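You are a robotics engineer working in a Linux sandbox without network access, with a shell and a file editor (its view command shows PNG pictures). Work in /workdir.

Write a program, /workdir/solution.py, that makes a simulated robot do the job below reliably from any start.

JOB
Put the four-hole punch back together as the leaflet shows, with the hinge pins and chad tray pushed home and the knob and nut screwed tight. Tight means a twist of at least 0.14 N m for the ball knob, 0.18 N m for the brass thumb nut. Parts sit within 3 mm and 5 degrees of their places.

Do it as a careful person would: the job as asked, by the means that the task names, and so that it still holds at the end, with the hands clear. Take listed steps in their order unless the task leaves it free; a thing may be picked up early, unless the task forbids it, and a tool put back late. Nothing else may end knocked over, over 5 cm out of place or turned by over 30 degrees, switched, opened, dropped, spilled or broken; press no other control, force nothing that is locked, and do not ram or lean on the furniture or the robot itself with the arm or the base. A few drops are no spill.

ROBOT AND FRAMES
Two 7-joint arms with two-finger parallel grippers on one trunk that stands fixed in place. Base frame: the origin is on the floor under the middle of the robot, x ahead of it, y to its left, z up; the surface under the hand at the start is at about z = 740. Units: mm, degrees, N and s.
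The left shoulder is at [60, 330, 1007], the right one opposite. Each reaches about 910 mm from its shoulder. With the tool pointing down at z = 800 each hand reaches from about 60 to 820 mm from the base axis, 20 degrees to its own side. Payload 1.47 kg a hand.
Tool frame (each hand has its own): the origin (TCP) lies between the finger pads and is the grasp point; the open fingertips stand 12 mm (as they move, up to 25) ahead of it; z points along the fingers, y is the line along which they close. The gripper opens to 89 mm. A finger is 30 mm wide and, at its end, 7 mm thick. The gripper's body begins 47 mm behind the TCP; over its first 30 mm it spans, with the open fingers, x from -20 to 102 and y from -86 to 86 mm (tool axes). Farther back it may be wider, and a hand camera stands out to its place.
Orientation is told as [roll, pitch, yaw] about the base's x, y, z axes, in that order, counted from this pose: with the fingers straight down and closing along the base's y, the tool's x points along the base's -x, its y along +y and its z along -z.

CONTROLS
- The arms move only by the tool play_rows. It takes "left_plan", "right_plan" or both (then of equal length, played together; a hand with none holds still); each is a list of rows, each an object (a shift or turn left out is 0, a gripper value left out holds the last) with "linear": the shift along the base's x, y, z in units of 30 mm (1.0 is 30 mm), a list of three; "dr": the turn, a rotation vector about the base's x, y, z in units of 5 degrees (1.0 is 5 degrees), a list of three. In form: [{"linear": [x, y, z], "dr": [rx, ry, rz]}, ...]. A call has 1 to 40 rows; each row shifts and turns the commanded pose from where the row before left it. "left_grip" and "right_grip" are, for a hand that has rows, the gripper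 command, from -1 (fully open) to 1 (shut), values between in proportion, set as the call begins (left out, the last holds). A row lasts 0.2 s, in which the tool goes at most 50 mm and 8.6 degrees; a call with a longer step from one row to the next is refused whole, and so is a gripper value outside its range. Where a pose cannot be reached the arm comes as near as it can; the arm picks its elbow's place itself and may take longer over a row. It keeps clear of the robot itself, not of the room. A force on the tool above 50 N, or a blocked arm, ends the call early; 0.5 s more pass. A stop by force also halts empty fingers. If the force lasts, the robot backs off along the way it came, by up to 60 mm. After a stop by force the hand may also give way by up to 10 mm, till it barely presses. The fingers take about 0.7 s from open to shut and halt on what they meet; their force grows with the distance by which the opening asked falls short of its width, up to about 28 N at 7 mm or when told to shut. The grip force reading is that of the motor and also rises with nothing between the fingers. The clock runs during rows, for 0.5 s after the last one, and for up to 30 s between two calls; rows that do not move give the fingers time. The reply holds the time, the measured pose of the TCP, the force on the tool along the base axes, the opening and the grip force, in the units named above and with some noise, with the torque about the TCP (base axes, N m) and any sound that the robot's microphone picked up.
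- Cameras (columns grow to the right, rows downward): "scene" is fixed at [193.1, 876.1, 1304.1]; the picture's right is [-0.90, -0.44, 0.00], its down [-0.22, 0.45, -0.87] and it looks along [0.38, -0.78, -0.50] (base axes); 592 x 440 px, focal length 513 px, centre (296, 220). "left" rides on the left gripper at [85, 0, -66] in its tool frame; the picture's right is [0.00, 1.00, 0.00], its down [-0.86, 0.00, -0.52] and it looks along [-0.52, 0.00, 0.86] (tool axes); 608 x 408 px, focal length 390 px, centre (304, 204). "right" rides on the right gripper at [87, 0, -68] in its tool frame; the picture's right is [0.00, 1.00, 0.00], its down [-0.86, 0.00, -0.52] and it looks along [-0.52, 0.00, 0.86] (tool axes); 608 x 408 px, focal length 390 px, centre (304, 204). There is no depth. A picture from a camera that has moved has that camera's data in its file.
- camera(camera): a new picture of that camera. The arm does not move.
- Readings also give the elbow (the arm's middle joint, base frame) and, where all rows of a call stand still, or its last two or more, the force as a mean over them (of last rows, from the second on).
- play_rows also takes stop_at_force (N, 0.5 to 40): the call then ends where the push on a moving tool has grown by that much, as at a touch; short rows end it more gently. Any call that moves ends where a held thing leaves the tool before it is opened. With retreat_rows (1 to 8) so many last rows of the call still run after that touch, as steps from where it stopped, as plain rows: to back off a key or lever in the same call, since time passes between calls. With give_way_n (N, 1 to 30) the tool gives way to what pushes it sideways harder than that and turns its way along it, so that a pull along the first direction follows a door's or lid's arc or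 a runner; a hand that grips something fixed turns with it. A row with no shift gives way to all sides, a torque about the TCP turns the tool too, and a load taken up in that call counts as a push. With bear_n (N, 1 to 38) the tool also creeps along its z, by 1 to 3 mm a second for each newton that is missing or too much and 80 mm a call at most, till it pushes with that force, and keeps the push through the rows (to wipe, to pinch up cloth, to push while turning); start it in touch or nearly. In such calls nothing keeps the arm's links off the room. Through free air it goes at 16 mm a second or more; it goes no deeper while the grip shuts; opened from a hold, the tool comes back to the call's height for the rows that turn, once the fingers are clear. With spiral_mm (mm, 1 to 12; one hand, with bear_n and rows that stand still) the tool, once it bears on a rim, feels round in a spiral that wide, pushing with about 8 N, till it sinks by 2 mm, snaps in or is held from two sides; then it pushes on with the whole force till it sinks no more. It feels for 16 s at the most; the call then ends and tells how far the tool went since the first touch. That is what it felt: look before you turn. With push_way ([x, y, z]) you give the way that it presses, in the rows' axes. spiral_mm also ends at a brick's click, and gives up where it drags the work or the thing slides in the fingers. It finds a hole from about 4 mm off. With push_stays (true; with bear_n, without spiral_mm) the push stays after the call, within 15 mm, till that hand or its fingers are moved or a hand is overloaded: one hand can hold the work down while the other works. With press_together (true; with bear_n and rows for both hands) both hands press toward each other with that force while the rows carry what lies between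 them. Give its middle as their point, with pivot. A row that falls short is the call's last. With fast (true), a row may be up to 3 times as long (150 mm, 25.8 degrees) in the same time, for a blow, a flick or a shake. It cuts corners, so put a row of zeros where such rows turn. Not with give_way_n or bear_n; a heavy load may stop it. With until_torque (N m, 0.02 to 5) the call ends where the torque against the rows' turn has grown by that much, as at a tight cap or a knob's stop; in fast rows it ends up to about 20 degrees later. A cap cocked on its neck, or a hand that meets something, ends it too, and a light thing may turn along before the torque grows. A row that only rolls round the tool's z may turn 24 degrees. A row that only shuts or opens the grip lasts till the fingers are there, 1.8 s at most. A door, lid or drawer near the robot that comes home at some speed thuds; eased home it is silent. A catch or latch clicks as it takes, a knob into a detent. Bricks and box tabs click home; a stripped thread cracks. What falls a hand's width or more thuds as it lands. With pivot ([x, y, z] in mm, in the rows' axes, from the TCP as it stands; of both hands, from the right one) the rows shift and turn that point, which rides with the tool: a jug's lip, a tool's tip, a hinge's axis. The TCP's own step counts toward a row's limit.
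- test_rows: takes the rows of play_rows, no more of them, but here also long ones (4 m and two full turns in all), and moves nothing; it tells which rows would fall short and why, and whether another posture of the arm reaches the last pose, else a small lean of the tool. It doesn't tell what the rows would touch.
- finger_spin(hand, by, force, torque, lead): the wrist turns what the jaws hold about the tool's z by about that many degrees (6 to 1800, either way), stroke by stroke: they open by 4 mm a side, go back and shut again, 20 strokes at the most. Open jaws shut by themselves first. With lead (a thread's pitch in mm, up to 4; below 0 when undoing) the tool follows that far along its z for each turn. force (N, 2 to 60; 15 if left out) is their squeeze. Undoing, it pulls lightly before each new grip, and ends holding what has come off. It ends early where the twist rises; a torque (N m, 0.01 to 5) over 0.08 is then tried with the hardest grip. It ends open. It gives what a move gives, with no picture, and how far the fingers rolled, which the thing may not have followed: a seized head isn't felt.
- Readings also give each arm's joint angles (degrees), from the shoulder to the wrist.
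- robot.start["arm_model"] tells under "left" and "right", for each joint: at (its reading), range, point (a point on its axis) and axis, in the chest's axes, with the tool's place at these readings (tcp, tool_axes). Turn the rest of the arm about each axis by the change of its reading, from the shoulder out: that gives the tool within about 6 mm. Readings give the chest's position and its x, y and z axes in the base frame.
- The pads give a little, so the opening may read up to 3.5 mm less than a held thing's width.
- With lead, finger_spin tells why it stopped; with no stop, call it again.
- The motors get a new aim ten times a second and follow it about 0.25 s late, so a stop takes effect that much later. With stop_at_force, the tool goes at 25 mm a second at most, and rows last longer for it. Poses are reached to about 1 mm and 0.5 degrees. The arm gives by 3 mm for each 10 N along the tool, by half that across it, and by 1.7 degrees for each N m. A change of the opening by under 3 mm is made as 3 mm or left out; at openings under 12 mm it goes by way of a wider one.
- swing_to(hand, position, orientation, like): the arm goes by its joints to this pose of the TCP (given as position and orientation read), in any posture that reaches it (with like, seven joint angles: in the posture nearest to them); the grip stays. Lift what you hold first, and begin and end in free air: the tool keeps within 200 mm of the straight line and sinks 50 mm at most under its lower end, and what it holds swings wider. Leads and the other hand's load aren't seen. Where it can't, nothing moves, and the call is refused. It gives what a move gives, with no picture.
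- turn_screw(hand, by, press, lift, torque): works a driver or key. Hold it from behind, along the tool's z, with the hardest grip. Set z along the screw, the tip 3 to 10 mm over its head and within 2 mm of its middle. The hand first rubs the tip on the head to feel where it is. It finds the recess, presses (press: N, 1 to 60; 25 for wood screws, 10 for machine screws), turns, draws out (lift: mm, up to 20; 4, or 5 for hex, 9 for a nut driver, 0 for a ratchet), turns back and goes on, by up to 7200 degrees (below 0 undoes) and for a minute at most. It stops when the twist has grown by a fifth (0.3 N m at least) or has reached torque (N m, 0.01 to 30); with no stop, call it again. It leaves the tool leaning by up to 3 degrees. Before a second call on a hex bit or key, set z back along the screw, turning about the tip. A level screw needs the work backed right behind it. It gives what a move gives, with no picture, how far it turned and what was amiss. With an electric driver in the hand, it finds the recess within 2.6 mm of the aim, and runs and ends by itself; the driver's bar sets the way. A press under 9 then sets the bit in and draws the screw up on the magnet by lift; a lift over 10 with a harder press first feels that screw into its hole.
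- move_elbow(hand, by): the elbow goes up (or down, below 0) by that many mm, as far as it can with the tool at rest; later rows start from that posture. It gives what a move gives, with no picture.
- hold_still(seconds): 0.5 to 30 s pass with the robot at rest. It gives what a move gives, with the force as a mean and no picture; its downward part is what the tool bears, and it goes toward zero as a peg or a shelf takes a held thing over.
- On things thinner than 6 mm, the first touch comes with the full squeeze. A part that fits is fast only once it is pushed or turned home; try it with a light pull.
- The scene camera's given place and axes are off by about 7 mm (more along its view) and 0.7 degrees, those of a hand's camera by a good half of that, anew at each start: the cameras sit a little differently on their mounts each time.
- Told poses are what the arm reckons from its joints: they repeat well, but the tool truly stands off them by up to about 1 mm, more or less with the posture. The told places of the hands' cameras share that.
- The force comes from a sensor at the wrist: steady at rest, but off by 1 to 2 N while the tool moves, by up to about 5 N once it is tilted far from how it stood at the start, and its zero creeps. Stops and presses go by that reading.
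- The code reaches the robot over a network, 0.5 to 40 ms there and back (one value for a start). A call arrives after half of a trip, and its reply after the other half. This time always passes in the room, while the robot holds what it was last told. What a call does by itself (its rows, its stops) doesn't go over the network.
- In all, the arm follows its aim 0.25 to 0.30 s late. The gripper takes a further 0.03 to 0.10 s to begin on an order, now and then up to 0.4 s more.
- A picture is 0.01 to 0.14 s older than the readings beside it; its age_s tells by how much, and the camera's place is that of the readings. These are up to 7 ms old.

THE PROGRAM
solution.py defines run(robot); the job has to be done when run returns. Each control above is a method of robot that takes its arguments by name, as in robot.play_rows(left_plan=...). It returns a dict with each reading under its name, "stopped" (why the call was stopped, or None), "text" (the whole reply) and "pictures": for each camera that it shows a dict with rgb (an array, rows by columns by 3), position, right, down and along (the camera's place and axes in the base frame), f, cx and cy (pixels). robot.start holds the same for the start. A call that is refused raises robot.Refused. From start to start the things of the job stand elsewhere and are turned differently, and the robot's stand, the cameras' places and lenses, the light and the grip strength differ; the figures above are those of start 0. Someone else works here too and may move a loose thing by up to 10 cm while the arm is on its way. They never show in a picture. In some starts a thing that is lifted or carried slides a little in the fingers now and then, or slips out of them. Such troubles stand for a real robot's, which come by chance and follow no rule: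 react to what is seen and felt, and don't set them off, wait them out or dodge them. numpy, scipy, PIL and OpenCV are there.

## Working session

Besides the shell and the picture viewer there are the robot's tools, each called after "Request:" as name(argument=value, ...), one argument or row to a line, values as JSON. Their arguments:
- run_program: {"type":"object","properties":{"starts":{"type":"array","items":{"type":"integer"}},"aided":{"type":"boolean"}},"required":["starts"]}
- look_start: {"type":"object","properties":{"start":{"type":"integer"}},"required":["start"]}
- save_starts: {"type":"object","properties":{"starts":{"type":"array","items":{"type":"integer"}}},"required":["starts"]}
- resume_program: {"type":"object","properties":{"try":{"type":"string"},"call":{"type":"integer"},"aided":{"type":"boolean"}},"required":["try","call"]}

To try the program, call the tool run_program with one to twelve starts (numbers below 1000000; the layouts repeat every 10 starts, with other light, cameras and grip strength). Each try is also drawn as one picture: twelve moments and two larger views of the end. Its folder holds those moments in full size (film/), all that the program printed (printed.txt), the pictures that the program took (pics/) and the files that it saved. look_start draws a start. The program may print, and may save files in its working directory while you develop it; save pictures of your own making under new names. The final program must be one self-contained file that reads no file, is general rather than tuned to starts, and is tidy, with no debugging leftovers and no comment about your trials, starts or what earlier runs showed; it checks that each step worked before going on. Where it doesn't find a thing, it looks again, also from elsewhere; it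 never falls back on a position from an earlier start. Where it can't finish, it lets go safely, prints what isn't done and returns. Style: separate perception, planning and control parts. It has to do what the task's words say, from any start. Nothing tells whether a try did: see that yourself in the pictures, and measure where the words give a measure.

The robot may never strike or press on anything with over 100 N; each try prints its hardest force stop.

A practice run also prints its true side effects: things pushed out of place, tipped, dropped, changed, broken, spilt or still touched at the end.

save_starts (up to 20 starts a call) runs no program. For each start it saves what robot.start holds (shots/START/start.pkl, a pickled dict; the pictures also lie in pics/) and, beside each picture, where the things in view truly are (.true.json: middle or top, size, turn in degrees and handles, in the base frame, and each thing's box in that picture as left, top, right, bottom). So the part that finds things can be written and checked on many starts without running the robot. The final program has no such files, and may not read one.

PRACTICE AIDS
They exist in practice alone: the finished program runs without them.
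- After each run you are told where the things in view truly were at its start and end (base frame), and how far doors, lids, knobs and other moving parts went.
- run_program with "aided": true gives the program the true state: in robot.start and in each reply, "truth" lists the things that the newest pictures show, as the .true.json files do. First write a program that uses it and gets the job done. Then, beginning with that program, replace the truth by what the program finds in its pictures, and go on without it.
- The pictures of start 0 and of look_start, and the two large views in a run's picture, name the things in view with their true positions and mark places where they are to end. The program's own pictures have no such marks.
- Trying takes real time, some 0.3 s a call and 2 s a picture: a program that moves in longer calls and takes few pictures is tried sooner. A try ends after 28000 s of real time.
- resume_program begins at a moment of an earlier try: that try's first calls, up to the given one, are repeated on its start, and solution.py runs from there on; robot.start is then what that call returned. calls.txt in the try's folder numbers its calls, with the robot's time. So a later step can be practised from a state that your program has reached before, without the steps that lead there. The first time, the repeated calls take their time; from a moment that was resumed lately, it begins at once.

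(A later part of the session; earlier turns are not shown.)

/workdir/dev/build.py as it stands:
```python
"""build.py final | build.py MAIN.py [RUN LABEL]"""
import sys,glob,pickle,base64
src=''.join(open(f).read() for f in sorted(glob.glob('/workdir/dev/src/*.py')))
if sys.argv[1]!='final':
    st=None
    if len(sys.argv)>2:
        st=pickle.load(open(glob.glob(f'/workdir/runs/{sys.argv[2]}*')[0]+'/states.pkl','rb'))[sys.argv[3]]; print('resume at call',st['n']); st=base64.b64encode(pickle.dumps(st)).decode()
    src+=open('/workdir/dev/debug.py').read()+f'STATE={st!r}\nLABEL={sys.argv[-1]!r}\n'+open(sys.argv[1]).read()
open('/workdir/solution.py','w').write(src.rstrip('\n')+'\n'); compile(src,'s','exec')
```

```bash
cd /workdir/dev; cat src/35_plan.py
```

```text
# ======================================================================================
# Planning: grasps, viewpoints and routes
# ======================================================================================

Grasp = namedtuple("Grasp", "cost held width pinch")
Transfer = namedtuple("Transfer", "cost arm grasp pick opening slide put rest")
Wrench = namedtuple("Wrench", "arm tool stroke")

# back: the shift to where the part comes from; sight: the way in which the camera had best
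# look; coaxial: the hand has to be on the part's axis; cants: how far the fingers may lean
# sideways against the part's faces, which is harmless as long as the part is loose;
# drop: how far over the table it may be let go, if a finger gets there first;
# slide: how far the fingers go level, under what hangs over the part.
Goal = namedtuple("Goal", "pose back sight coaxial cants drop slide",
                  defaults=(None, False, (0,), 0, 0))

AWKWARD = 20.0  # no stance of higher cost is used
EASY, HOPELESS = 12.0, 100.0  # costs of transfers
SLIDE = 55.0
RELEASE_PLAY = 7.0
HOVER = 8.0
LIFT = 55.0  # clears every loose part, also one that has been moved unseen
DROOP = 25.0  # how far the end of a long load sinks if it slips round in the fingers
LANE = (-170, -330), (-110, 330)  # the strip in front of the bed along which parts are carried
DOORSTEP = 52.0  # from the bed to where the tray can be set down clear of the knob
TRAY_LEFT_OUT = 36.0  # the knob is in the hand's way from there on, unless it only pushes
RUN_UP = TRAY_LEFT_OUT + 12  # how far from home a push begins


@lru_cache(maxsize=None)
def grasps(kind):
    """The ways to hold a part, the plainest first.

    `held` is the part's pose in the tool's frame, and `pinch` where the pads touch it.
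    """
    result = []
    for rank, (grip, width, depth) in enumerate(kind.grips):
        for flip, lean, aside, share in itertools.product(
                (0,) if kind.round else (0, 180), range(-180, 180, 10),
                (0, -6, 6, -11, 11, -13.5, 13.5), (1, 0.55)):
            pinch = frame(aside, 0, fingertip(width) - share * depth)
            held = pinch @ inverse(grip @ tool_pose((0, 0, 0), flip, lean))
            cost = rank + min(abs(lean), 60) / 20 + (aside / 9) ** 2 + 3 * (1 - share)
            result.append(Grasp(cost, held, width, pinch))
    return sorted(result, key=first)


class Site:
    """The stances, or tool poses, in which the hands could hold a thing at a goal.

    `bounds` holds the least cost for each arm and grasp. Nearness to other things is slow
    to reckon, so it is counted in only for those that are asked for.
    """

    def __init__(self, planner, thing, goal, rest=None):
        self.planner, self.thing, self.goal, self.rest = planner, thing, goal, rest
        self.grasps, self.chosen = grasps(thing.kind), {}
        plainness, held, widths, pinch = map(np.array, zip(*self.grasps))
        square = goal.pose @ thing.kind.twins @ np.linalg.inv(held)[:, None]
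        slope = np.linalg.norm((goal.pose @ inverse(rest.pose))[:2, 2]) if rest else 0
        usable = ((np.abs(square[..., 2, 1]) < 0.03 + slope)
                  & (angle_between(square[..., :3, 2], -UP) < (71 if goal.drop else 65)))
        if goal.coaxial:
            usable[(held[:, 2, 2] > -0.999) | (np.abs(held[:, 0, 3]) > 0.1)] = False
        index = np.nonzero(usable)[0]
        tools = np.vstack([square[usable] @ (pinch @ frame(roll=cant) @ np.linalg.inv(pinch))[index]
                           for cant in goal.cants])
        cant, index = np.repeat(np.abs(goal.cants), len(index)), np.tile(index, len(goal.cants))
        cost = plainness[index] / 2 + cant / 2 + (angle_between(tools[:, :3, 2], -UP) / 30) ** 2
        if goal.sight is not None:
            cost += (wrap(bearing(-tools[:, :3, 0]) - bearing(goal.sight)) / 70) ** 2
        for width in set(widths):
            drop = (widths[index] == width) * beyond(1 + cant / 7, planner.headroom(tools, width))
            cost += np.where(drop > goal.drop, np.inf, drop / 2)
        self.tools, self.index, self.costs = tools, index, []
        self.slides = -goal.slide * tools[:, :3, 2] * [1, 1, 0.2]
        self.bounds = np.full((len(planner.arms), len(self.grasps)), np.inf)
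        for arm, bounds in zip(planner.arms, self.bounds):
            strain = np.maximum(arm.reach.strain(tools),
                                arm.reach.strain(shifted(tools, self.slides + goal.back)))
            self.costs.append(cost + strain + arm.reluctance(tools)
                              + beyond(arm.reach.posture(tools).twist, 0) / 200 + 0.15 * arm.parked)
            np.minimum.at(bounds, index, np.where(self.costs[-1] < AWKWARD, self.costs[-1], np.inf))

    def nearness(self, hand, i, width, play, limit):
        """The cost of the nearness to other things on the way to a stance, up to the limit."""
        arm, back, slide, gap = self.planner.arms[hand], self.goal.back, self.slides[i], 9.0
        way = [(0, play), (0, 0)] + [(share * slide, play) for share in (0.5, 1) if slide.any()]
        for shift, slack in way + [(slide + up, play) for up in (back / 2, back, back + 30 * UP)]:
            if crowding(gap) < limit:
                gap = self.planner.clearance(arm, shifted(self.tools[i], shift), width + slack,
                                             gap, self.thing)
        if slide.any() and crowding(gap) < limit and not self.planner.slides(self.thing, slide):
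            return np.inf
        return crowding(gap)

    def choose(self, hand, number):
        """Finds the best clear stance, and the opening for it, for that arm and grasp."""
        grasp, costs, least, best = self.grasps[number], self.costs[hand], AWKWARD, None
        plays = ((8, 0.5), (16, 0)) if self.rest else ((RELEASE_PLAY, 0),)
        opened = fingers(round(grasp.width + 6))
        if gap_between(self.thing.shape, grasp.held, opened, np.eye(4), 2) > 1.2:
            for i in sorted(np.flatnonzero(self.index == number), key=costs.item):
                for play, extra in plays:
                    cost = costs[i] + self.nearness(hand, i, grasp.width, play, least - costs[i])
                    if cost >= least:
                        break
                    if cost + extra < least:
                        least = cost + extra
                        best = self.tools[i], grasp.width + play, self.slides[i]
        self.chosen[hand, number] = best
        self.bounds[hand, number] = least if best else np.inf

    def least_cost(self):
        """The cost of the best clear stance."""
        leg = self.leg_to(self)
        return leg.cost / 2 if leg else np.inf

    def leg_to(self, other):
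        """The best transfer, with one hand and one grasp, to the other site, or None."""
        while True:
            totals = self.bounds + other.bounds
            key = hand, number = np.unravel_index(totals.argmin(), totals.shape)
            unchecked = [site for site in (self, other) if key not in site.chosen]
            if totals[key] == np.inf:
                return None
            if not unchecked:
                return Transfer(totals[key], self.planner.arms[hand], self.grasps[number],
                                *self.chosen[key], other.chosen[key][0], other.rest)
            unchecked[0].choose(hand, number)


def first_leg(takes, puts):
    """The first leg of the cheapest way from the first site to the last, or None.

    What is set down at puts[i] can be taken anew at takes[i + 1]. Legs count as clear
    until they lie on the cheapest way and are looked into.
    """
    def bound(take, put):
        return 1 + (take.bounds + put.bounds).min()

    costs, legs = np.array([[bound(take, put) for put in puts] for take in takes]), {}
    while True:
        graph = np.pad(costs, ((0, 1), (1, 0)), constant_values=np.inf)
        totals, onward = dijkstra(graph.T, indices=len(puts), return_predecessors=True)
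        if totals[0] > HOPELESS:
            return None
        here = 0
        while (here, onward[here] - 1) in legs:
            here = onward[here]
        if here == len(puts):
            return legs[0, onward[0] - 1]._replace(cost=totals[0])
        there = onward[here] - 1
        legs[here, there] = takes[here].leg_to(puts[there])
        costs[here] = [bound(takes[here], put) for put in puts]
        costs[:, there] = [bound(take, puts[there]) for take in takes]


def crowding(gap):
    """The cost of passing other things so closely."""
    return (9 - gap) ** 2 / 16 if gap > 1.2 else np.inf


class Planner:
    """Chooses poses that are in reach, and clear of the scene and of the other, parked hand."""

    def __init__(self, scene, arms):
        self.scene, self.arms = scene, arms

    def admits(self, arm, tool):
        """Whether the hand can let go of its load at that pose."""
        opening = arm.opening + RELEASE_PLAY
        return (arm.reach.passable(tool) and tool[2, 2] < -0.4 and self.headroom(tool, opening) > -1
                and self.clearance(arm, tool, opening, 1, arm.load) > -1)

    def clearance(self, arm, tool, opening, limit, skip=None):
        """How far the hand and its load stay from everything else, up to the limit."""
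        own = [(fingers(round(opening)), tool), (HAND, tool)]
        if arm.load and arm.load is not skip:
            own.append((arm.load.shape, tool @ arm.held))
        limit = min(limit, *(self.scene.wall_gap(*body) for body in own))
        obstacles = [(thing.shape, thing.pose) for thing in self.scene.things if thing is not skip]
        obstacles += [(HAND, other.berth) for other in self.arms if other is not arm]
        for body, obstacle in itertools.product(own, obstacles):
            limit = gap_between(*body, *obstacle, limit)
            if limit <= 0:
                break
        return limit

    def clear_above(self, arm, tool, margin):
        return all(self.clearance(arm, shifted(tool, z * UP), arm.opening, margin) >= margin
                   for z in (0, 25, 50, 75))

    def headroom(self, tool, opening, arm=None):
        """The height over the table of the fingers, of the hand less a margin, and of any load."""
        bodies = [(fingers(round(opening)), tool), (HAND, shifted(tool, -8 * UP))]
        if arm and arm.load:
            bodies.append((arm.load.shape, tool @ arm.held))
        return np.min([(pose[..., 2, :3] @ shape.corners.T).min(-1) + pose[..., 2, 3]
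                       for shape, pose in bodies], axis=0) - self.scene.table

    def goal_of(self, seat):
        bed = self.scene.bed.pose
        way = bed[:3, :3] @ seat.way
        out = TRAY_LEFT_OUT * (seat.kind is TRAY)
        return Goal(shifted(self.scene.pose_of(seat), -out * way), (out - seat.depth - HOVER) * way,
                    bed[:3, 0] if way[2] < -0.5 else way, seat.thread > 0)

    def doorstep(self, seat):
        """The goal on the table from which the tray is led into its slot."""
        return Goal(self.scene.pose_of(seat) @ frame(-seat.depth - DOORSTEP, 0, -SLOT_FLOOR),
                    LIFT * UP)

    def free_spots(self, thing, count=6):
        """Points on the table with room round them, well apart; those for both hands first."""
        others = [other for other in self.scene.things if other is not thing]
        spots, chosen = [], []
        for point in grid(330, 20) + [400, 0, self.scene.table]:
            if self.scene.in_the_open(point[None], 70):
                column, room = [point + 8 * UP, point + 70 * UP], thing.shape.radius + 35
                for other in others:
                    room = other.shape.gap(carry(inverse(other.pose), column), room)
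                spots.append((np.hypot(point[0] - 420, point[1]) / 5 - room, point))
        for _, point in sorted(spots, key=first):
            if all(np.linalg.norm(point - other) > 70 for other in chosen):
                chosen.append(point)
        return chosen[:count]

    def halts(self, thing):
        """Poses on the table, each with its rest, where the thing could be taken anew."""
        steady = thing.kind.rests[1:] if thing.kind is PIN else thing.kind.rests
        for point, rest in itertools.product(self.free_spots(thing), steady):
            for yaw in range(0, 1 if rest.round else 360, 45):
                there = Thing(thing.kind, frame(*point, yaw=yaw) @ rest.pose)
                if all(there.gap_to(other, 10) >= 10
                       for other in self.scene.things if other is not thing):
                    yield there.pose, rest

    def site_of(self, thing, shift=0, slide=0):
        """The site at which a loose thing is taken, where it lies or after a shift."""
        cants = (0,) if thing.kind.large else (0, 7, -7)
        goal = Goal(shifted(thing.pose, shift), LIFT * UP, cants=cants, slide=slide)
        return Site(self, thing, goal, thing.rest)

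    def transfer(self, thing, goal, halts=(), slide=0):
        """The first leg of the best way for the thing to the goal, with the whole way's cost."""
        takes, puts, drop = [self.site_of(thing, 0, slide)], [], 0 if thing.kind.large else 10
        for pose, rest in halts:
            puts.append(Site(self, thing, Goal(pose, LIFT * UP, drop=drop), rest))
            takes.append(Site(self, thing, Goal(pose, LIFT * UP), rest))
        return first_leg(takes, puts + [Site(self, thing, goal)])

    def put_aside(self, arm):
        """A pose on the table for the load, in which it rests the way that it did before."""
        options = []
        for point, yaw in itertools.product(self.free_spots(arm.load), range(0, 360, 30)):
            pose = frame(*point, yaw=yaw) @ arm.resting
            tool = pose @ inverse(arm.grasp.held)
            cost = arm.reach.strain(shifted(tool, LIFT * UP)) + arm.reluctance(tool)
            cost -= self.clearance(arm, tool, arm.opening + RELEASE_PLAY, 12)
            options.append((cost + arm.reach.posture(tool).twist / 200, pose))
        return min(options, key=first)[1]

    def wrench(self, axis, opening, thing):
        """The arm, and its pose at the start of the longest stroke round an upright axis."""
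        tools = [tool_pose(axis, -yaw) for yaw in range(0, 360, 5)]
        options = []
        for arm in self.arms:
            free = [15 < arm.reach.posture(tool).twist < 320 and arm.reach.strain(tool) < np.inf
                    and self.clearance(arm, tool, opening, 3, thing) >= 3 for tool in tools]
            for i, tool in enumerate(tools):
                stroke = 5 * (len(list(itertools.takewhile(bool, (free * 2)[i:i + 36]))) - 1)
                cost = 1 + 0.4 * arm.parked + arm.reluctance(tool @ frame(yaw=stroke / 2))
                merit = stroke / cost - abs(arm.reach.posture(tool).twist - 170) / 100
                options.append((merit, Wrench(arm, tool, stroke)))
        best = max(options, key=first)[1]
        return best if best.stroke >= 15 else None

    def prod(self, point, way, tilts, skip):
        """The arm and the tool pose that push a point level, with the corner of shut fingers."""
        options = []
        for arm, tilt, sense in itertools.product(self.arms, tilts, (1, -1)):
            tool = tool_pose((0, 0, 0), bearing(sense * way), -sense * tilt)
            tool[:3, 3] = point - carry(tool, (-16 * sense, 0, fingertip(0)))
            ends = np.array([tool, shifted(tool, -RUN_UP * way)])
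            gap = min(self.clearance(arm, end, 0, 9, skip) for end in ends)
            cost = arm.reach.strain(ends).max() + crowding(gap) + arm.reluctance(tool)
            if self.headroom(tool, 0) > 1 and cost < np.inf:
                options.append((cost + np.linalg.norm(turn_between(arm.aim, tool)) / 90, arm, tool))
        return min(options, key=first)[1:] if options else (None, None)

    def slides(self, thing, shift):
        """Whether the thing can be shifted so, and then lifted, without running into others."""
        def gap(step):
            there = Thing(thing.kind, shifted(thing.pose, step + 1.5 * UP))
            return min([0] + [there.gap_to(other, 0) for other in self.scene.near(thing)])

        steps = [share * shift for share in (0.2, 0.4, 0.7)] + [shift + z * UP for z in (0, 30, 60)]
        return min(map(gap, steps)) > gap(0) - 1.5

    def escapes(self, thing):
        """The free shifts that would make a thing easier to take, the best first."""
        now, options = self.site_of(thing).least_cost(), []
        for shift in np.vstack([circle(25, sides=12), circle(50, sides=16)]):
            if self.slides(thing, shift):
                cost = self.site_of(thing, shift).least_cost()
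                if cost < now - 0.5:
                    options.append((cost + shift @ self.scene.bed.pose[:3, 0] / 12, shift))
        return [shift for _, shift in sorted(options, key=first)]

    def drag(self, thing):
        """The arm, the pose of its shut fingers on top of the thing, and the shift; or None."""
        corners = carry(thing.pose, thing.shape.corners)
        top, options = corners[corners[:, 2] > corners[:, 2].max() - 1.5].mean(0), []
        for arm, yaw, (tilt, aside) in itertools.product(self.arms, range(0, 360, 15), (
                (0, 0), (0, 11), (0, -11), (15, -16), (-15, 16), (35, -16), (-35, 16))):
            tool = tool_pose(top, yaw, tilt) @ frame(-aside, 0, -fingertip(0))
            cost = arm.reach.strain(tool) + arm.reluctance(tool) + (abs(tilt) + abs(aside)) / 10
            if cost < np.inf and self.headroom(tool, 0) > 2:
                options.append((cost + crowding(self.clearance(arm, tool, 0, 9, thing)), arm, tool))
        for shift, (cost, arm, tool) in itertools.product(self.escapes(thing),
                                                          sorted(options, key=first)):
            way = [shifted(tool, step) for step in (LIFT * UP, 30 * UP, shift / 2, shift,
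                                                    shift + 30 * UP)]
            if cost < AWKWARD and all(arm.reach.passable(pose)
                                      and self.clearance(arm, pose, 0, 2, thing) >= 2
                                      for pose in way):
                return arm, tool, shift
        return None

    def eviction(self, thing):
        """A small loose part close by the thing, and its transfer to a free spot; or None."""
        for other in sorted(self.scene.near(thing), key=lambda other: thing.gap_to(other, 20)):
            if other.rest and other.kind in SMALL_KINDS and thing.gap_to(other, 20) < 20:
                take = self.site_of(other)
                for pose, rest in self.halts(other):
                    leg = take.leg_to(Site(self, other, Goal(pose, LIFT * UP), rest))
                    if leg:
                        return other, leg
        return None

    def overlook(self, arm, tool, point):
        """A pose near the given one, turned alike, whose camera looks steeply down at the point."""
        for share, rise in itertools.product((1, 0.6, 0), (0, 20, 40, 65)):
            eye = shifted(tool, rise * UP) @ arm.camera.mount
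            ray = eye[:3, :3] @ [0, -0.3, 1]
            spot = eye[:3, 3] + ray * (point[2] - eye[2, 3]) / ray[2]
            pose = shifted(tool, rise * UP + share * (point - spot))
            if arm.reach.strain(pose) < np.inf and self.clear_above(arm, pose, 8):
                return pose
        return tool

    def vantage(self, arm, point, span, yaw, pitch, unlike):
        """The tool pose, or None, from which the camera best sees the point from so far away.

        It is turned about as wished, and away from the places of the views in `unlike`.
        """
        options = []
        for turn, tilt in itertools.product(range(-180, 180, 15), range(-30, 31, 5)):
            tool = tool_pose((0, 0, 0), turn, tilt)
            tool[:3, 3] = point - carry(tool @ arm.camera.mount, (0, 0, span))
            cost, eye = arm.reach.strain(tool), (tool @ arm.camera.mount)[:3, 3]
            if cost < np.inf:
                cost += arm.reluctance(tool) + abs(tilt - pitch) / 10 + abs(wrap(turn - yaw)) / 30
                cost += sum(beyond(80, np.linalg.norm(eye - view.eye)) / 8 for view in unlike)
                options.append((cost + 3 * self.scene.screens(point, eye), tool))
        return next((tool for _, tool in sorted(options, key=first)
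                     if self.clearance(arm, tool, 89, 25) >= 25), None)

    def route(self, arm, goal):
        """Poses that lead the hand up, across and down to the goal, or None.

        A load goes by the front of the bed, where it is easy to get at if it falls.
        """
        ends, bed = (arm.aim, goal), self.scene.bed.pose
        inward = (arm.reach.shoulder + [330, 0, 0] - (arm.aim + goal)[:3, 3] / 2) * [1, 0, 0]
        detours = [(0, []), (40, [inward / 2] * 2), (80, [inward] * 2)]
        if arm.load and np.linalg.norm((goal - arm.aim)[:2, 3]) > 60:
            places = carry(inverse(bed), [end[:3, 3] for end in ends])[:, :2]
            detours.insert(0, (-150, (np.clip(places, *LANE) - places) @ bed[:3, :2].T))
        lowest = [end[2, 3] + LIFT - 3 - self.headroom(end, arm.opening, arm) for end in ends]
        above = [shifted(end, beyond(max(lowest), end[2, 3]) * UP) for end in ends]
        least, best = np.inf, None
        for margin, (cost, shifts) in itertools.product((14, 5, 1), detours):
            cost += 50 * (14 - margin)
            if cost < least:
                corners = [above[0], *map(shifted, above, shifts), above[1]]
                rises, legs = zip(*self.raised_legs(arm, corners, margin))
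                if cost + max(rises) < least:
                    least, best = cost + max(rises), [*itertools.chain(*legs), goal]
        return best

    def raised_legs(self, arm, corners, margin):
        """For each leg between the corners, the rise that keeps the margin, and its new ends."""
        def clear(pose):
            return arm.reach.passable(pose) and all(
                self.clearance(arm, shifted(pose, -dip * UP), arm.opening, margin) >= margin
                for dip in ((0, DROOP) if arm.load and arm.load.kind.large else (0,)))

        def options(steps):
            heights = steps[[0, -1], 2, 3]
            for rise in (0, 12, 30, 55, 85, 120, 160, 200, 250):
                lifts = np.linspace(*beyond(heights.min() + rise, heights), len(steps))
                raised = shifted(steps, np.outer(lifts, UP))
                if all(map(clear, raised)):
                    yield rise, raised[[0, -1]]

        done = 0
        for count in range(2, len(corners) + 1):
            steps = [corners[0], *arm.reach.path(corners[0], arm.last_joint, corners[1:count], 15)]
            yield next(options(np.array(steps[done:])), (np.inf, None))
            done = len(steps) - 1
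```

```bash
cd /workdir/dev; head -c 29500 src/50_job.py
```

```text
# ======================================================================================
# Control: getting about and looking round
# ======================================================================================

# Where to look for a lost part, counted from the wall behind the leaflet's stand.
SWEEP = ((-410, 0), (-410, 240), (-110, 245), (-200, 460), (-410, 480), (-560, 240),
         (-560, 0), (-560, -240), (-410, -240), (-110, -245), (-200, -460), (-410, -480))


class Surveyor:
    """Moves the hands through free air, one at a time, and keeps the scene up to date."""

    def __init__(self, robot):
        self.link = Link(robot)
        self.arms = [Arm(self.link, name) for name in ("right", "left")]
        self.scene = self.planner = None
        self.focus = None  # where the hands last worked
        self.inspected = []  # the odd spots that were looked into in the present step

    def go(self, arm, pose, rest=2):
        for other in self.arms:
            if other is not arm:
                self.park(other)
        self.travel(arm, pose, rest)

    def travel(self, arm, pose, rest):
        arm.raise_elbow()
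        for last_try in (False, True):
            poses = self.planner.route(arm, pose) if self.planner else [pose]
            if poses and (last_try or arm.could_follow(poses)):
                arm.parked = False
                return arm.move(*poses, stride=25 if arm.load else 40, rest=rest)
            if not last_try and (poses or self.planner.clear_above(arm, arm.aim, 1)):
                arm.untangle()
        arm.give_up("has no clear way", pose)

    def park(self, arm):
        if not arm.parked:
            self.travel(arm, arm.berth, 0)
            arm.parked = True

    def look_at(self, arm, point, span, yaw, pitch, unlike=()):
        """A list with a view of the point, or an empty one if the camera cannot get there."""
        tool = self.planner.vantage(arm, point, span, yaw, pitch, unlike)
        if tool is None:
            return []
        self.go(arm, tool)
        if arm.opening < 80:
            arm.open_to(89)
        return [arm.look()]

    def begin_scene(self, bed):
        self.scene = Scene(Thing(BED, bed, BED.rests[0]))
        self.planner = Planner(self.scene, self.arms)

    def explore(self):
        """Finds the bed, corrects the cameras by it, and finds all else on the table."""
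        views = []
        for x, y in ((420, 110), (380, 260), (480, 40)):
            for arm in reversed(self.arms):
                self.go(arm, tool_pose((x, y * arm.reach.side, 1040), 0, 15))
                views.append(arm.look())
                views[-1].learn_table()
            bed = spot_bed(views, USUAL_TABLE)
            if bed is None:
                continue
            self.begin_scene(bed)
            self.scene.things.append(Thing(STAND, bed @ frame(60)))
            close = []
            for arm in self.arms:
                close += self.views_of_bed(arm)
                views += self.views_of_table(arm)
            bed = calibrate(close, BED.shape, bed)
            if edge_score(BED.shape, bed, close) > 0.42:
                self.begin_scene(bed)
                return self.scene.update(views + close[::3], bed[:3, 3], np.array([380, 660]))
        raise Lost("the bed is not to be seen")

    def views_of_bed(self, arm):
        side, bed = arm.reach.side, self.scene.bed.pose
        for y, span, yaw, pitch in ((60, 330, 0, 5), (80, 260, 50, 10), (90, 240, 0, -15)):
            yield from self.look_at(arm, carry(bed, (0, side * y, 30)), span, side * yaw, pitch)

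    def views_of_table(self, arm):
        side, bed = arm.reach.side, self.scene.bed.pose
        for x, y in ((-170, 110), (0, 200), (100, 290), (90, 450), (-170, 400)):
            point = carry(bed, (x, side * y, 0))
            yield from self.look_at(arm, point, 400, bearing(point - arm.reach.shoulder), 15)

    def nearer_arm(self, point):
        return min(self.arms, key=lambda arm: np.linalg.norm(point - arm.reach.shoulder))

    def views_of(self, point, span):
        """Views of a point from three sides."""
        arm = self.nearer_arm(point)
        ahead, views = bearing(point - arm.reach.shoulder), []
        for turn, pitch in ((10, 20), (40, 0), (110, 5)):
            views += self.look_at(arm, point, span, ahead + arm.reach.side * turn, pitch, views)
        return views

    def survey(self, point):
        """Looks at the table round a point, and there for the parts that are missing."""
        point = np.array([point[0], point[1], self.scene.table])
        views = self.views_of(point, 340)
        if not views:
            return
        self.scene.follow_bed(views)
        self.scene.update(views, point, 220)
        for kind in self.scene.missing():
            chart = self.scene.odd_chart(kind, views, point, 220)
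            if not self.scene.look_for_lying(kind, chart):
                self.inspect(kind, self.scene.leads(chart.odd_spots(range(10, 65, 6)), 0.07)[:2])

    def inspect(self, kind, leads):
        """Takes a closer look at the leads, till a part of that kind is found."""
        for point in leads:
            if all(np.linalg.norm((point - other)[:2]) > 15 for other in self.inspected):
                chart = self.scene.odd_chart(kind, self.views_of(point, 250), point, 60)
                for nearby in self.scene.leads(chart.odd_spots(range(6, 80, 4)), 0.05)[:1]:
                    if self.scene.look_for_leaning(kind, chart, nearby):
                        return
                self.inspected.append(point)

    def find(self, kind):
        """The loose parts of that kind.

        If none is known, it searches the whole table, then where one seemed to be, and at
        last goes by its best hunch.
        """
        places = [carry(self.scene.wall, (x, y, 0)) for x, y in SWEEP]
        while not self.scene.loose(kind):
            if places or self.scene.mirages:
                self.survey((places or self.scene.mirages).pop(0))
            elif not self.scene.trust_hunch(kind):
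                raise Lost(f"no loose {kind.name} is to be seen")
        # Seats are filled from the right, so parts far from the left arm are used up first.
        return sorted(self.scene.loose(kind), key=lambda thing: (
            thing.spot[2, 3] < self.scene.table + 1,
            -np.linalg.norm(thing.centre - self.arms[1].reach.shoulder)))


# ======================================================================================
# Control: taking and setting down parts
# ======================================================================================

class Handler(Surveyor):
    """Picks parts up, sets them down, and gets out of trouble."""

    def line_up(self, kind, goal):
        """A part and its transfer to the goal. If need be, it is first laid down anew."""
        for _ in range(6):
            thing, plan = self.choose(self.find(kind), goal)
            if plan is None:
                self.make_room(thing)
            elif plan.rest:
                self.lay_anew(thing, plan)
            else:
                return thing, plan
        raise Trouble(f"the {kind.name} does not come to lie well")

    def choose(self, things, goal):
        """The first of the things that is easy to bring to the goal, or else the easiest."""
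        options = []
        for thing in things:
            plan = self.planner.transfer(thing, goal)
            if plan and plan.cost < EASY:
                return thing, plan
            options.append((plan.cost if plan else np.inf, thing))
        for slide, (_, thing) in itertools.product((0, SLIDE), sorted(options, key=first)):
            plan = self.planner.transfer(thing, goal, self.planner.halts(thing), slide)
            if plan:
                return thing, plan
        return things[0], None

    def lay_anew(self, thing, plan):
        self.set_down(self.pick(thing, plan), plan.put @ plan.grasp.held, plan.rest)

    def make_room(self, thing):
        """Gets a part out of a tight place, or else takes its neighbour away."""
        self.focus = thing.centre
        for plan_for, carry_out in ((self.planner.drag, self.drag),
                                    (self.planner.eviction, self.lay_anew)):
            plan = plan_for(thing)
            if plan:
                carry_out(*plan)
                return self.survey(thing.centre)
        self.scene.dismiss(thing)
        raise Trouble(f"no hand can bring the {thing.kind.name} there")

    def drag(self, arm, tool, shift):
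        """Slides a part along under the tips of shut fingers."""
        arm.open_to(0)
        self.approach(arm, shifted(tool, 30 * UP))
        arm.feel(shifted(tool, -8 * UP), 3, 1.4)
        arm.setbacks.append(tool)
        goal = shifted(arm.aim, shift - 2.5 * UP)
        arm.play(arm.rows([shifted(arm.aim, -2.5 * UP), goal], 3), stop_at_force=FIRM)
        arm.aim, arm.way_out = arm.pose, shifted(arm.pose, 30 * UP)
        self.withdraw(arm)

    def pick(self, thing, plan):
        """Looks at the part from close by, and grips it; gives the arm."""
        arm, offset = plan.arm, inverse(thing.pose) @ plan.pick
        self.focus = thing.centre
        arm.open_to(plan.opening)
        above = shifted(plan.pick, plan.slide + (120 if thing.kind.large else LIFT) * UP)
        self.go(arm, self.planner.overlook(arm, above, thing.centre))
        if not self.scene.confirms(thing, arm.look()):
            if thing in self.scene.things:
                arm.setbacks.append(plan.pick)
            raise Trouble(f"the {thing.kind.name} does not lie as it did")
        tool = thing.pose @ offset
        self.approach(arm, shifted(tool, plan.slide if plan.slide.any() else 30 * UP), rest=0)
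        arm.reach_for(tool)
        error = inverse(arm.pose) @ tool
        arm.open_to(0)
        if not -4 < arm.opening - plan.grasp.width < 2:
            arm.open_to(plan.opening)
            self.scene.dismiss(thing)
            raise Trouble(f"the fingers missed the {thing.kind.name}")
        self.scene.things.remove(thing)
        arm.load, arm.way_out = thing, None
        arm.resting = inverse(thing.spot) @ tool @ plan.grasp.held
        error = frame(error[0, 3], 0, error[2, 3], pitch=np.degrees(error[0, 2]))
        arm.grasp, arm.held = plan.grasp, error @ plan.grasp.held
        if plan.slide.any():
            arm.move(shifted(arm.aim, plan.slide), stride=6)
        return arm

    def approach(self, arm, pose, rest=2):
        """Goes to where close work begins, and notes that as the way out of it."""
        self.go(arm, pose, rest)
        arm.way_out = pose

    def withdraw(self, arm):
        pose, arm.way_out = arm.way_out, None
        if pose is not None:
            arm.move(pose, stride=15, rest=2)

    def study_load(self, arm):
        """Finds how the load sits in the fingers; gives the view."""
        view = arm.look()
        arm.held = self.scene.fit_load(arm.load, arm.held, arm.grasp.pinch, view)
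        return view

    def set_down(self, arm, pose, rest):
        """Carries the load to that pose on the table, and leaves it there."""
        arm.lift()
        tool = pose @ inverse(arm.grasp.held)
        self.approach(arm, shifted(tool, LIFT * UP))
        self.focus = pose[:3, 3]
        self.study_load(arm)
        if self.planner.admits(arm, pose @ inverse(arm.held)):
            tool = pose @ inverse(arm.held)
            arm.move(shifted(tool, LIFT * UP), shifted(tool, 20 * UP))
        depth = min(12, self.planner.headroom(tool, arm.opening) + 6)
        arm.feel(shifted(tool, -depth * UP), 4, 2.5)
        thing = self.let_go(arm)
        thing.pose, thing.rest = pose, rest
        self.scene.things.append(thing)
        self.withdraw(arm)

    def let_go(self, arm):
        arm.open_to(arm.opening + RELEASE_PLAY + 1)
        thing, arm.load = arm.load, None
        return thing

    def empty_hands(self):
        """Backs out of close work, and sets down whatever is still held."""
        for arm in self.arms:
            if arm.load and not arm.holds():
                arm.load, self.focus = None, arm.pose[:3, 3]
            self.withdraw(arm)
            if arm.load:
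                self.set_down(arm, self.planner.put_aside(arm), arm.load.rest)

    def take_stock(self):
        """Looks at the place where things went wrong, and on the bed for what is missing."""
        self.survey(self.focus)
        for y in (-80, 80):
            if self.scene.missing():
                self.survey(carry(self.scene.bed.pose, (-20, y, 0)))

    def stand_down(self):
        """Ends with both hands empty and away from the work."""
        for _ in range(3):
            with contextlib.suppress(Trouble):
                self.empty_hands()
                for arm in self.arms:
                    self.park(arm)
                return


# ======================================================================================
# Control: the steps of the leaflet
# ======================================================================================

FIRM = 14.0  # N, to push a part home without pushing the bed away

# Where to try when a part is blocked: across and along the line on which the fingers close.
ROUND_ABOUT = ([(0, 0), (1.2, 0), (-1.2, 0)], [(0, 0), (0, 1.2), (0, -1.2)], [(2.4, 0), (-2.4, 0)])
UP_AND_DOWN = [(z, 0) for z in (0, 0.5, -0.5, 1, -1, 0.25, -0.25, 1.5, -1.5, 2, -2)]
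SIDE_TO_SIDE = [(0, y) for y in (0, 1.2, -1.2, 2.4, -2.4)]


class Job(Handler):
    """Fills the seats in the order of the leaflet."""

    def __init__(self, robot):
        super().__init__(robot)
        self.done = []

    def persist(self, step):
        """Does a step, and does it over after trouble."""
        self.inspected.clear()
        if self.scene:
            self.scene.mirages, self.scene.hunches = [], []
        for arm in self.arms:
            arm.setbacks.clear()
        for attempt in range(8):
            try:
                if attempt:
                    self.recover()
                return step()
            except (Trouble, ValueError, cv2.error) as trouble:  # also a fit with nothing to go by
                print(f"Trouble: {trouble}.")
        raise Lost("the same step failed again and again")

    def recover(self):
        """Gets ready to go on after trouble."""
        self.empty_hands()
        if self.focus is not None:
            self.check_next_seat()
            self.check_springs()
            self.take_stock()

    def near_focus(self, seat):
        return np.linalg.norm(self.scene.pose_of(seat)[:2, 3] - self.focus[:2]) < 70

    def check_springs(self):
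        """A spring that has been knocked off is to be fitted again."""
        for seat in leaflet():
            if (seat.kind is SPRING and seat.name in self.done and self.near_focus(seat)
                    and not self.scene.fitted(seat.name.replace(SPRING.name, PIN.name))
                    and not self.looks_fitted(self.nearer_arm(self.focus), seat)):
                self.scene.things.remove(self.scene.fitted(seat.name))
                self.done.remove(seat.name)

    def check_next_seat(self):
        """A part that was lost right over its seat may have fallen into it."""
        seat = self.left_to_do()[0]
        if (seat.kind in self.scene.missing() and self.near_focus(seat)
                and not self.scene.fitted(seat.name)):
            self.scene.put_in(Thing(seat.kind, None), seat)
            if not self.looks_fitted(self.nearer_arm(self.focus), seat, seat.thread, 0.42):
                self.scene.things.remove(self.scene.fitted(seat.name))

    def left_to_do(self):
        return [seat for seat in leaflet() if seat.name not in self.done]

    def assemble(self):
        for _ in range(2 * len(leaflet())):
            if self.left_to_do():
                self.persist(self.fill_next)
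        for seat in leaflet():
            if seat.kind is HINGE_PIN and KNOB.name in self.done:
                self.done.remove(seat.name)  # turning the knob works these pins out a little
                self.persist(partial(self.push_home, seat))
                self.done.append(seat.name)

    def fill_next(self):
        seat = self.left_to_do()[0]
        if not self.scene.fitted(seat.name):
            (self.start_tray if seat.kind is TRAY else self.install)(seat)
        if seat.thread:
            self.tighten(seat)
        if seat.kind is TRAY:
            self.push_home(seat)
        self.done.append(seat.name)

    def install(self, seat):
        """Brings a part to its seat and puts it in; a knob or nut, as far as its thread."""
        goal = self.planner.goal_of(seat)
        thing, plan = self.line_up(seat.kind, goal)
        arm, way, hover = plan.arm, -unit(goal.back), shifted(plan.put, goal.back)
        twin = inverse(goal.pose) @ plan.put @ plan.grasp.held
        proud = seat.thread
        ahead = 2 * self.scene.bed.pose[:3, 0] * (seat.kind is LEVER)
        arm.open_to(plan.opening)
        self.go(arm, self.planner.overlook(arm, hover, goal.pose[:3, 3] + goal.back / 2))
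        overview = arm.look()
        self.pick(thing, plan).lift()
        self.go(arm, shifted(hover, -12 * way))
        self.study_load(arm)
        for offsets in ROUND_ABOUT:
            tool = goal.pose @ twin @ inverse(arm.held)
            if arm.load.score < 0.15 or not self.planner.admits(arm, tool):
                raise Trouble(f"the {seat.name} has slid too far in the fingers")
            self.approach(arm, shifted(tool, goal.back))
            self.scene.refit(seat, [overview, self.study_load(arm)])
            self.focus = goal.pose[:3, 3]
            if self.scene.bed.evidence < -0.05:
                raise Trouble("the bed is not where it was")
            pose = shifted(self.scene.pose_of(seat) @ twin, -proud * way - ahead)
            if self.insert(arm, pose @ inverse(arm.held), way, seat.depth - proud, offsets,
                           3.5 if proud else 6):
                break
            self.withdraw(arm)
        else:
            arm.setbacks.append(plan.put)
            raise Trouble(f"the {seat.name} does not go in")
        if seat.kind is HINGE_PIN:
            arm.feel(shifted(arm.aim, 25 * way), FIRM, 1.4)
        self.scene.put_in(self.let_go(arm), seat)
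        if seat.kind is LEVER:
            middle = shifted(arm.aim, ahead)
            arm.feel(shifted(middle, 10 * ahead), 8, 1.5)
            arm.move(middle)
        arm.way_out = shifted(arm.aim, 40 * UP)
        self.withdraw(arm)
        if not self.looks_fitted(arm, seat, proud):
            self.scene.things.remove(thing)
            raise Trouble(f"the {seat.name} is not in its seat")

    def insert(self, arm, tool, way, depth, offsets, force, overshoot=12.0):
        """Leads the load along the way till the tool is at that pose; tells if it got there.

        Where it is blocked, it backs off and tries again, to the side to which it was
        pushed or else at the next offset.
        """
        sides = np.array([np.cross(way, tool[:3, 1]), tool[:3, 1]])
        offsets = list(np.array(offsets) @ sides)
        offset, short, free = offsets.pop(0), depth, None
        for _ in range(len(offsets) + 4):
            arm.move(shifted(tool, offset - (short + 3) * way))
            free = arm.force if free is None else free
            arm.feel(shifted(tool, offset + overshoot * way), force, 1.4)
            short = (tool[:3, 3] - arm.pose[:3, 3]) @ way
            push = sides @ (arm.force - free) @ sides
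            if short < (2.5 if arm.load.kind in (SPRING, LEVER, STOP, TRAY) else 3.5):
                return True
            if np.linalg.norm(push) > 1 and overshoot:
                offset = offset + 0.8 * unit(push)
            elif offsets:
                offset = offsets.pop(0)
            else:
                break
        return False

    def looks_fitted(self, arm, seat, proud=0.0, least=0.3):
        """Whether the part is seen in its seat, from where the hand is or from elsewhere."""
        def views():
            yield arm.look()
            for yaw in (10, 60):
                yield from self.look_at(arm, middle, 220, arm.reach.side * yaw, 0)

        middle = self.scene.fitted(seat.name).centre
        return any(self.scene.shows_fitted(seat, view, proud, least) for view in views())

    def tighten(self, seat):
        """Turns the knob or nut, stroke by stroke, till it stands the full torque twice."""
        thing = self.scene.fitted(seat.name)
        grasp = grasps(seat.kind)[0]
        wide = grasp.width + RELEASE_PLAY
        plan = self.planner.wrench((thing.pose @ inverse(grasp.held))[:3, 3] + UP, wide, thing)
        if plan is None:
            raise Trouble(f"no hand can turn the {seat.name}")
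        arm, tool, stroke = plan
        arm.open_to(wide)
        self.approach(arm, shifted(tool @ frame(yaw=stroke / 2), 30 * UP), rest=0)
        arm.reach_for(tool @ frame(yaw=stroke / 2))
        arm.open_to(0)
        if abs(arm.opening - grasp.width) > 3:
            arm.open_to(wide)
            self.scene.things.remove(thing)
            raise Trouble(f"the fingers missed the {seat.name}")
        centred = shifted(arm.aim, (arm.pose[:3, 3] - arm.aim[:3, 3]) * [1, 1, 0])
        arm.open_to(wide)
        arm.move(centred)
        angle, turned = stroke / 2, 0
        stages = [(0.12, 22), (0.28, 2), (0.28, 2)]
        while stages and turned < 12 * 360:
            arm.roll(-angle, wide)
            torque, step = stages[0]
            angle, stopped = arm.roll(stroke, 0, step, until_torque=torque)
            turned += angle
            if stopped:
                stages.pop(0)
        arm.roll(stroke / 2 - angle, wide)
        self.withdraw(arm)
        if stages or not self.looks_fitted(arm, seat, seat.thread / 4):
            raise Trouble(f"the {seat.name} does not screw home")

    def start_tray(self, seat):
        """Lays the tray before the bed, takes it anew, and leads it in corner first."""
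        doorstep = self.planner.doorstep(seat)
        self.set_down(self.pick(*self.line_up(TRAY, doorstep)), doorstep.pose, TRAY.rests[0])
        goal = self.planner.goal_of(seat)
        arm, way = self.pick(*self.line_up(TRAY, goal)), -unit(goal.back)
        level = arm.load.pose[2, 3] + SLOT_FLOOR + 0.4
        self.scene.refit(seat, [arm.last_view])
        mouth = self.scene.pose_of(seat) @ frame(-seat.depth)
        mouth[2, 3] = level

        def tool(depth, skew):
            return (mouth @ frame(seat.depth + depth, yaw=skew) @ frame(-seat.depth)
                    @ inverse(arm.held))

        arm.move(tool(-DOORSTEP, 0))
        arm.way_out = arm.aim
        for depth, skew, reach, offsets in ((3, 3, 10, UP_AND_DOWN), (16, 3, 9, SIDE_TO_SIDE),
                                            (seat.depth - TRAY_LEFT_OUT, 0, 8, SIDE_TO_SIDE)):
            if not self.insert(arm, tool(depth, skew), way, reach, offsets, 3, overshoot=0):
                raise Trouble(f"the {seat.name} does not go in")
            mouth = shifted(mouth, np.cross(way, np.cross(
                arm.aim[:3, 3] - tool(depth, skew)[:3, 3], way)))
        self.scene.put_in(self.let_go(arm), seat, TRAY_LEFT_OUT)
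        arm.way_out = shifted(arm.aim, -30 * way)
        self.withdraw(arm)

    def push_home(self, seat):
        """Pushes the tray or a hinge pin home by its end, with shut fingers."""
        part, way = self.scene.fitted(seat.name), self.scene.bed.pose[:3, :3] @ seat.way
        butt, tilts = BUTTS[seat.kind]
        arm, tool = self.planner.prod(carry(self.scene.pose_of(seat), butt), way, tilts, part)
        if arm is None:
            raise Trouble(f"no hand can push the {seat.name}")
        arm.open_to(20)
        self.approach(arm, shifted(tool, -RUN_UP * way))
        arm.open_to(0)
        arm.feel(shifted(tool, 25 * way), FIRM, 2)
        short = (tool[:3, 3] - arm.pose[:3, 3]) @ way
        self.withdraw(arm)
        part.pose = shifted(self.scene.pose_of(seat), -max(short, 0) * way)
        if short < -6 or (short > 2.5 and not self.looks_fitted(arm, seat)):
            arm.setbacks.append(tool)
            raise Trouble(f"the {seat.name} does not go home")
```

```bash
cd /workdir/dev; cp -r src /tmp/src_bak11; python build.py final; cd ..; wc solution.py; awk 'length>100' solution.py | head; python -m pyflakes solution.py 2>&1 | head; python -c "import solution"
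```

```text
  2642  14810 127813 solution.py
python3.13: No module named pyflakes
```

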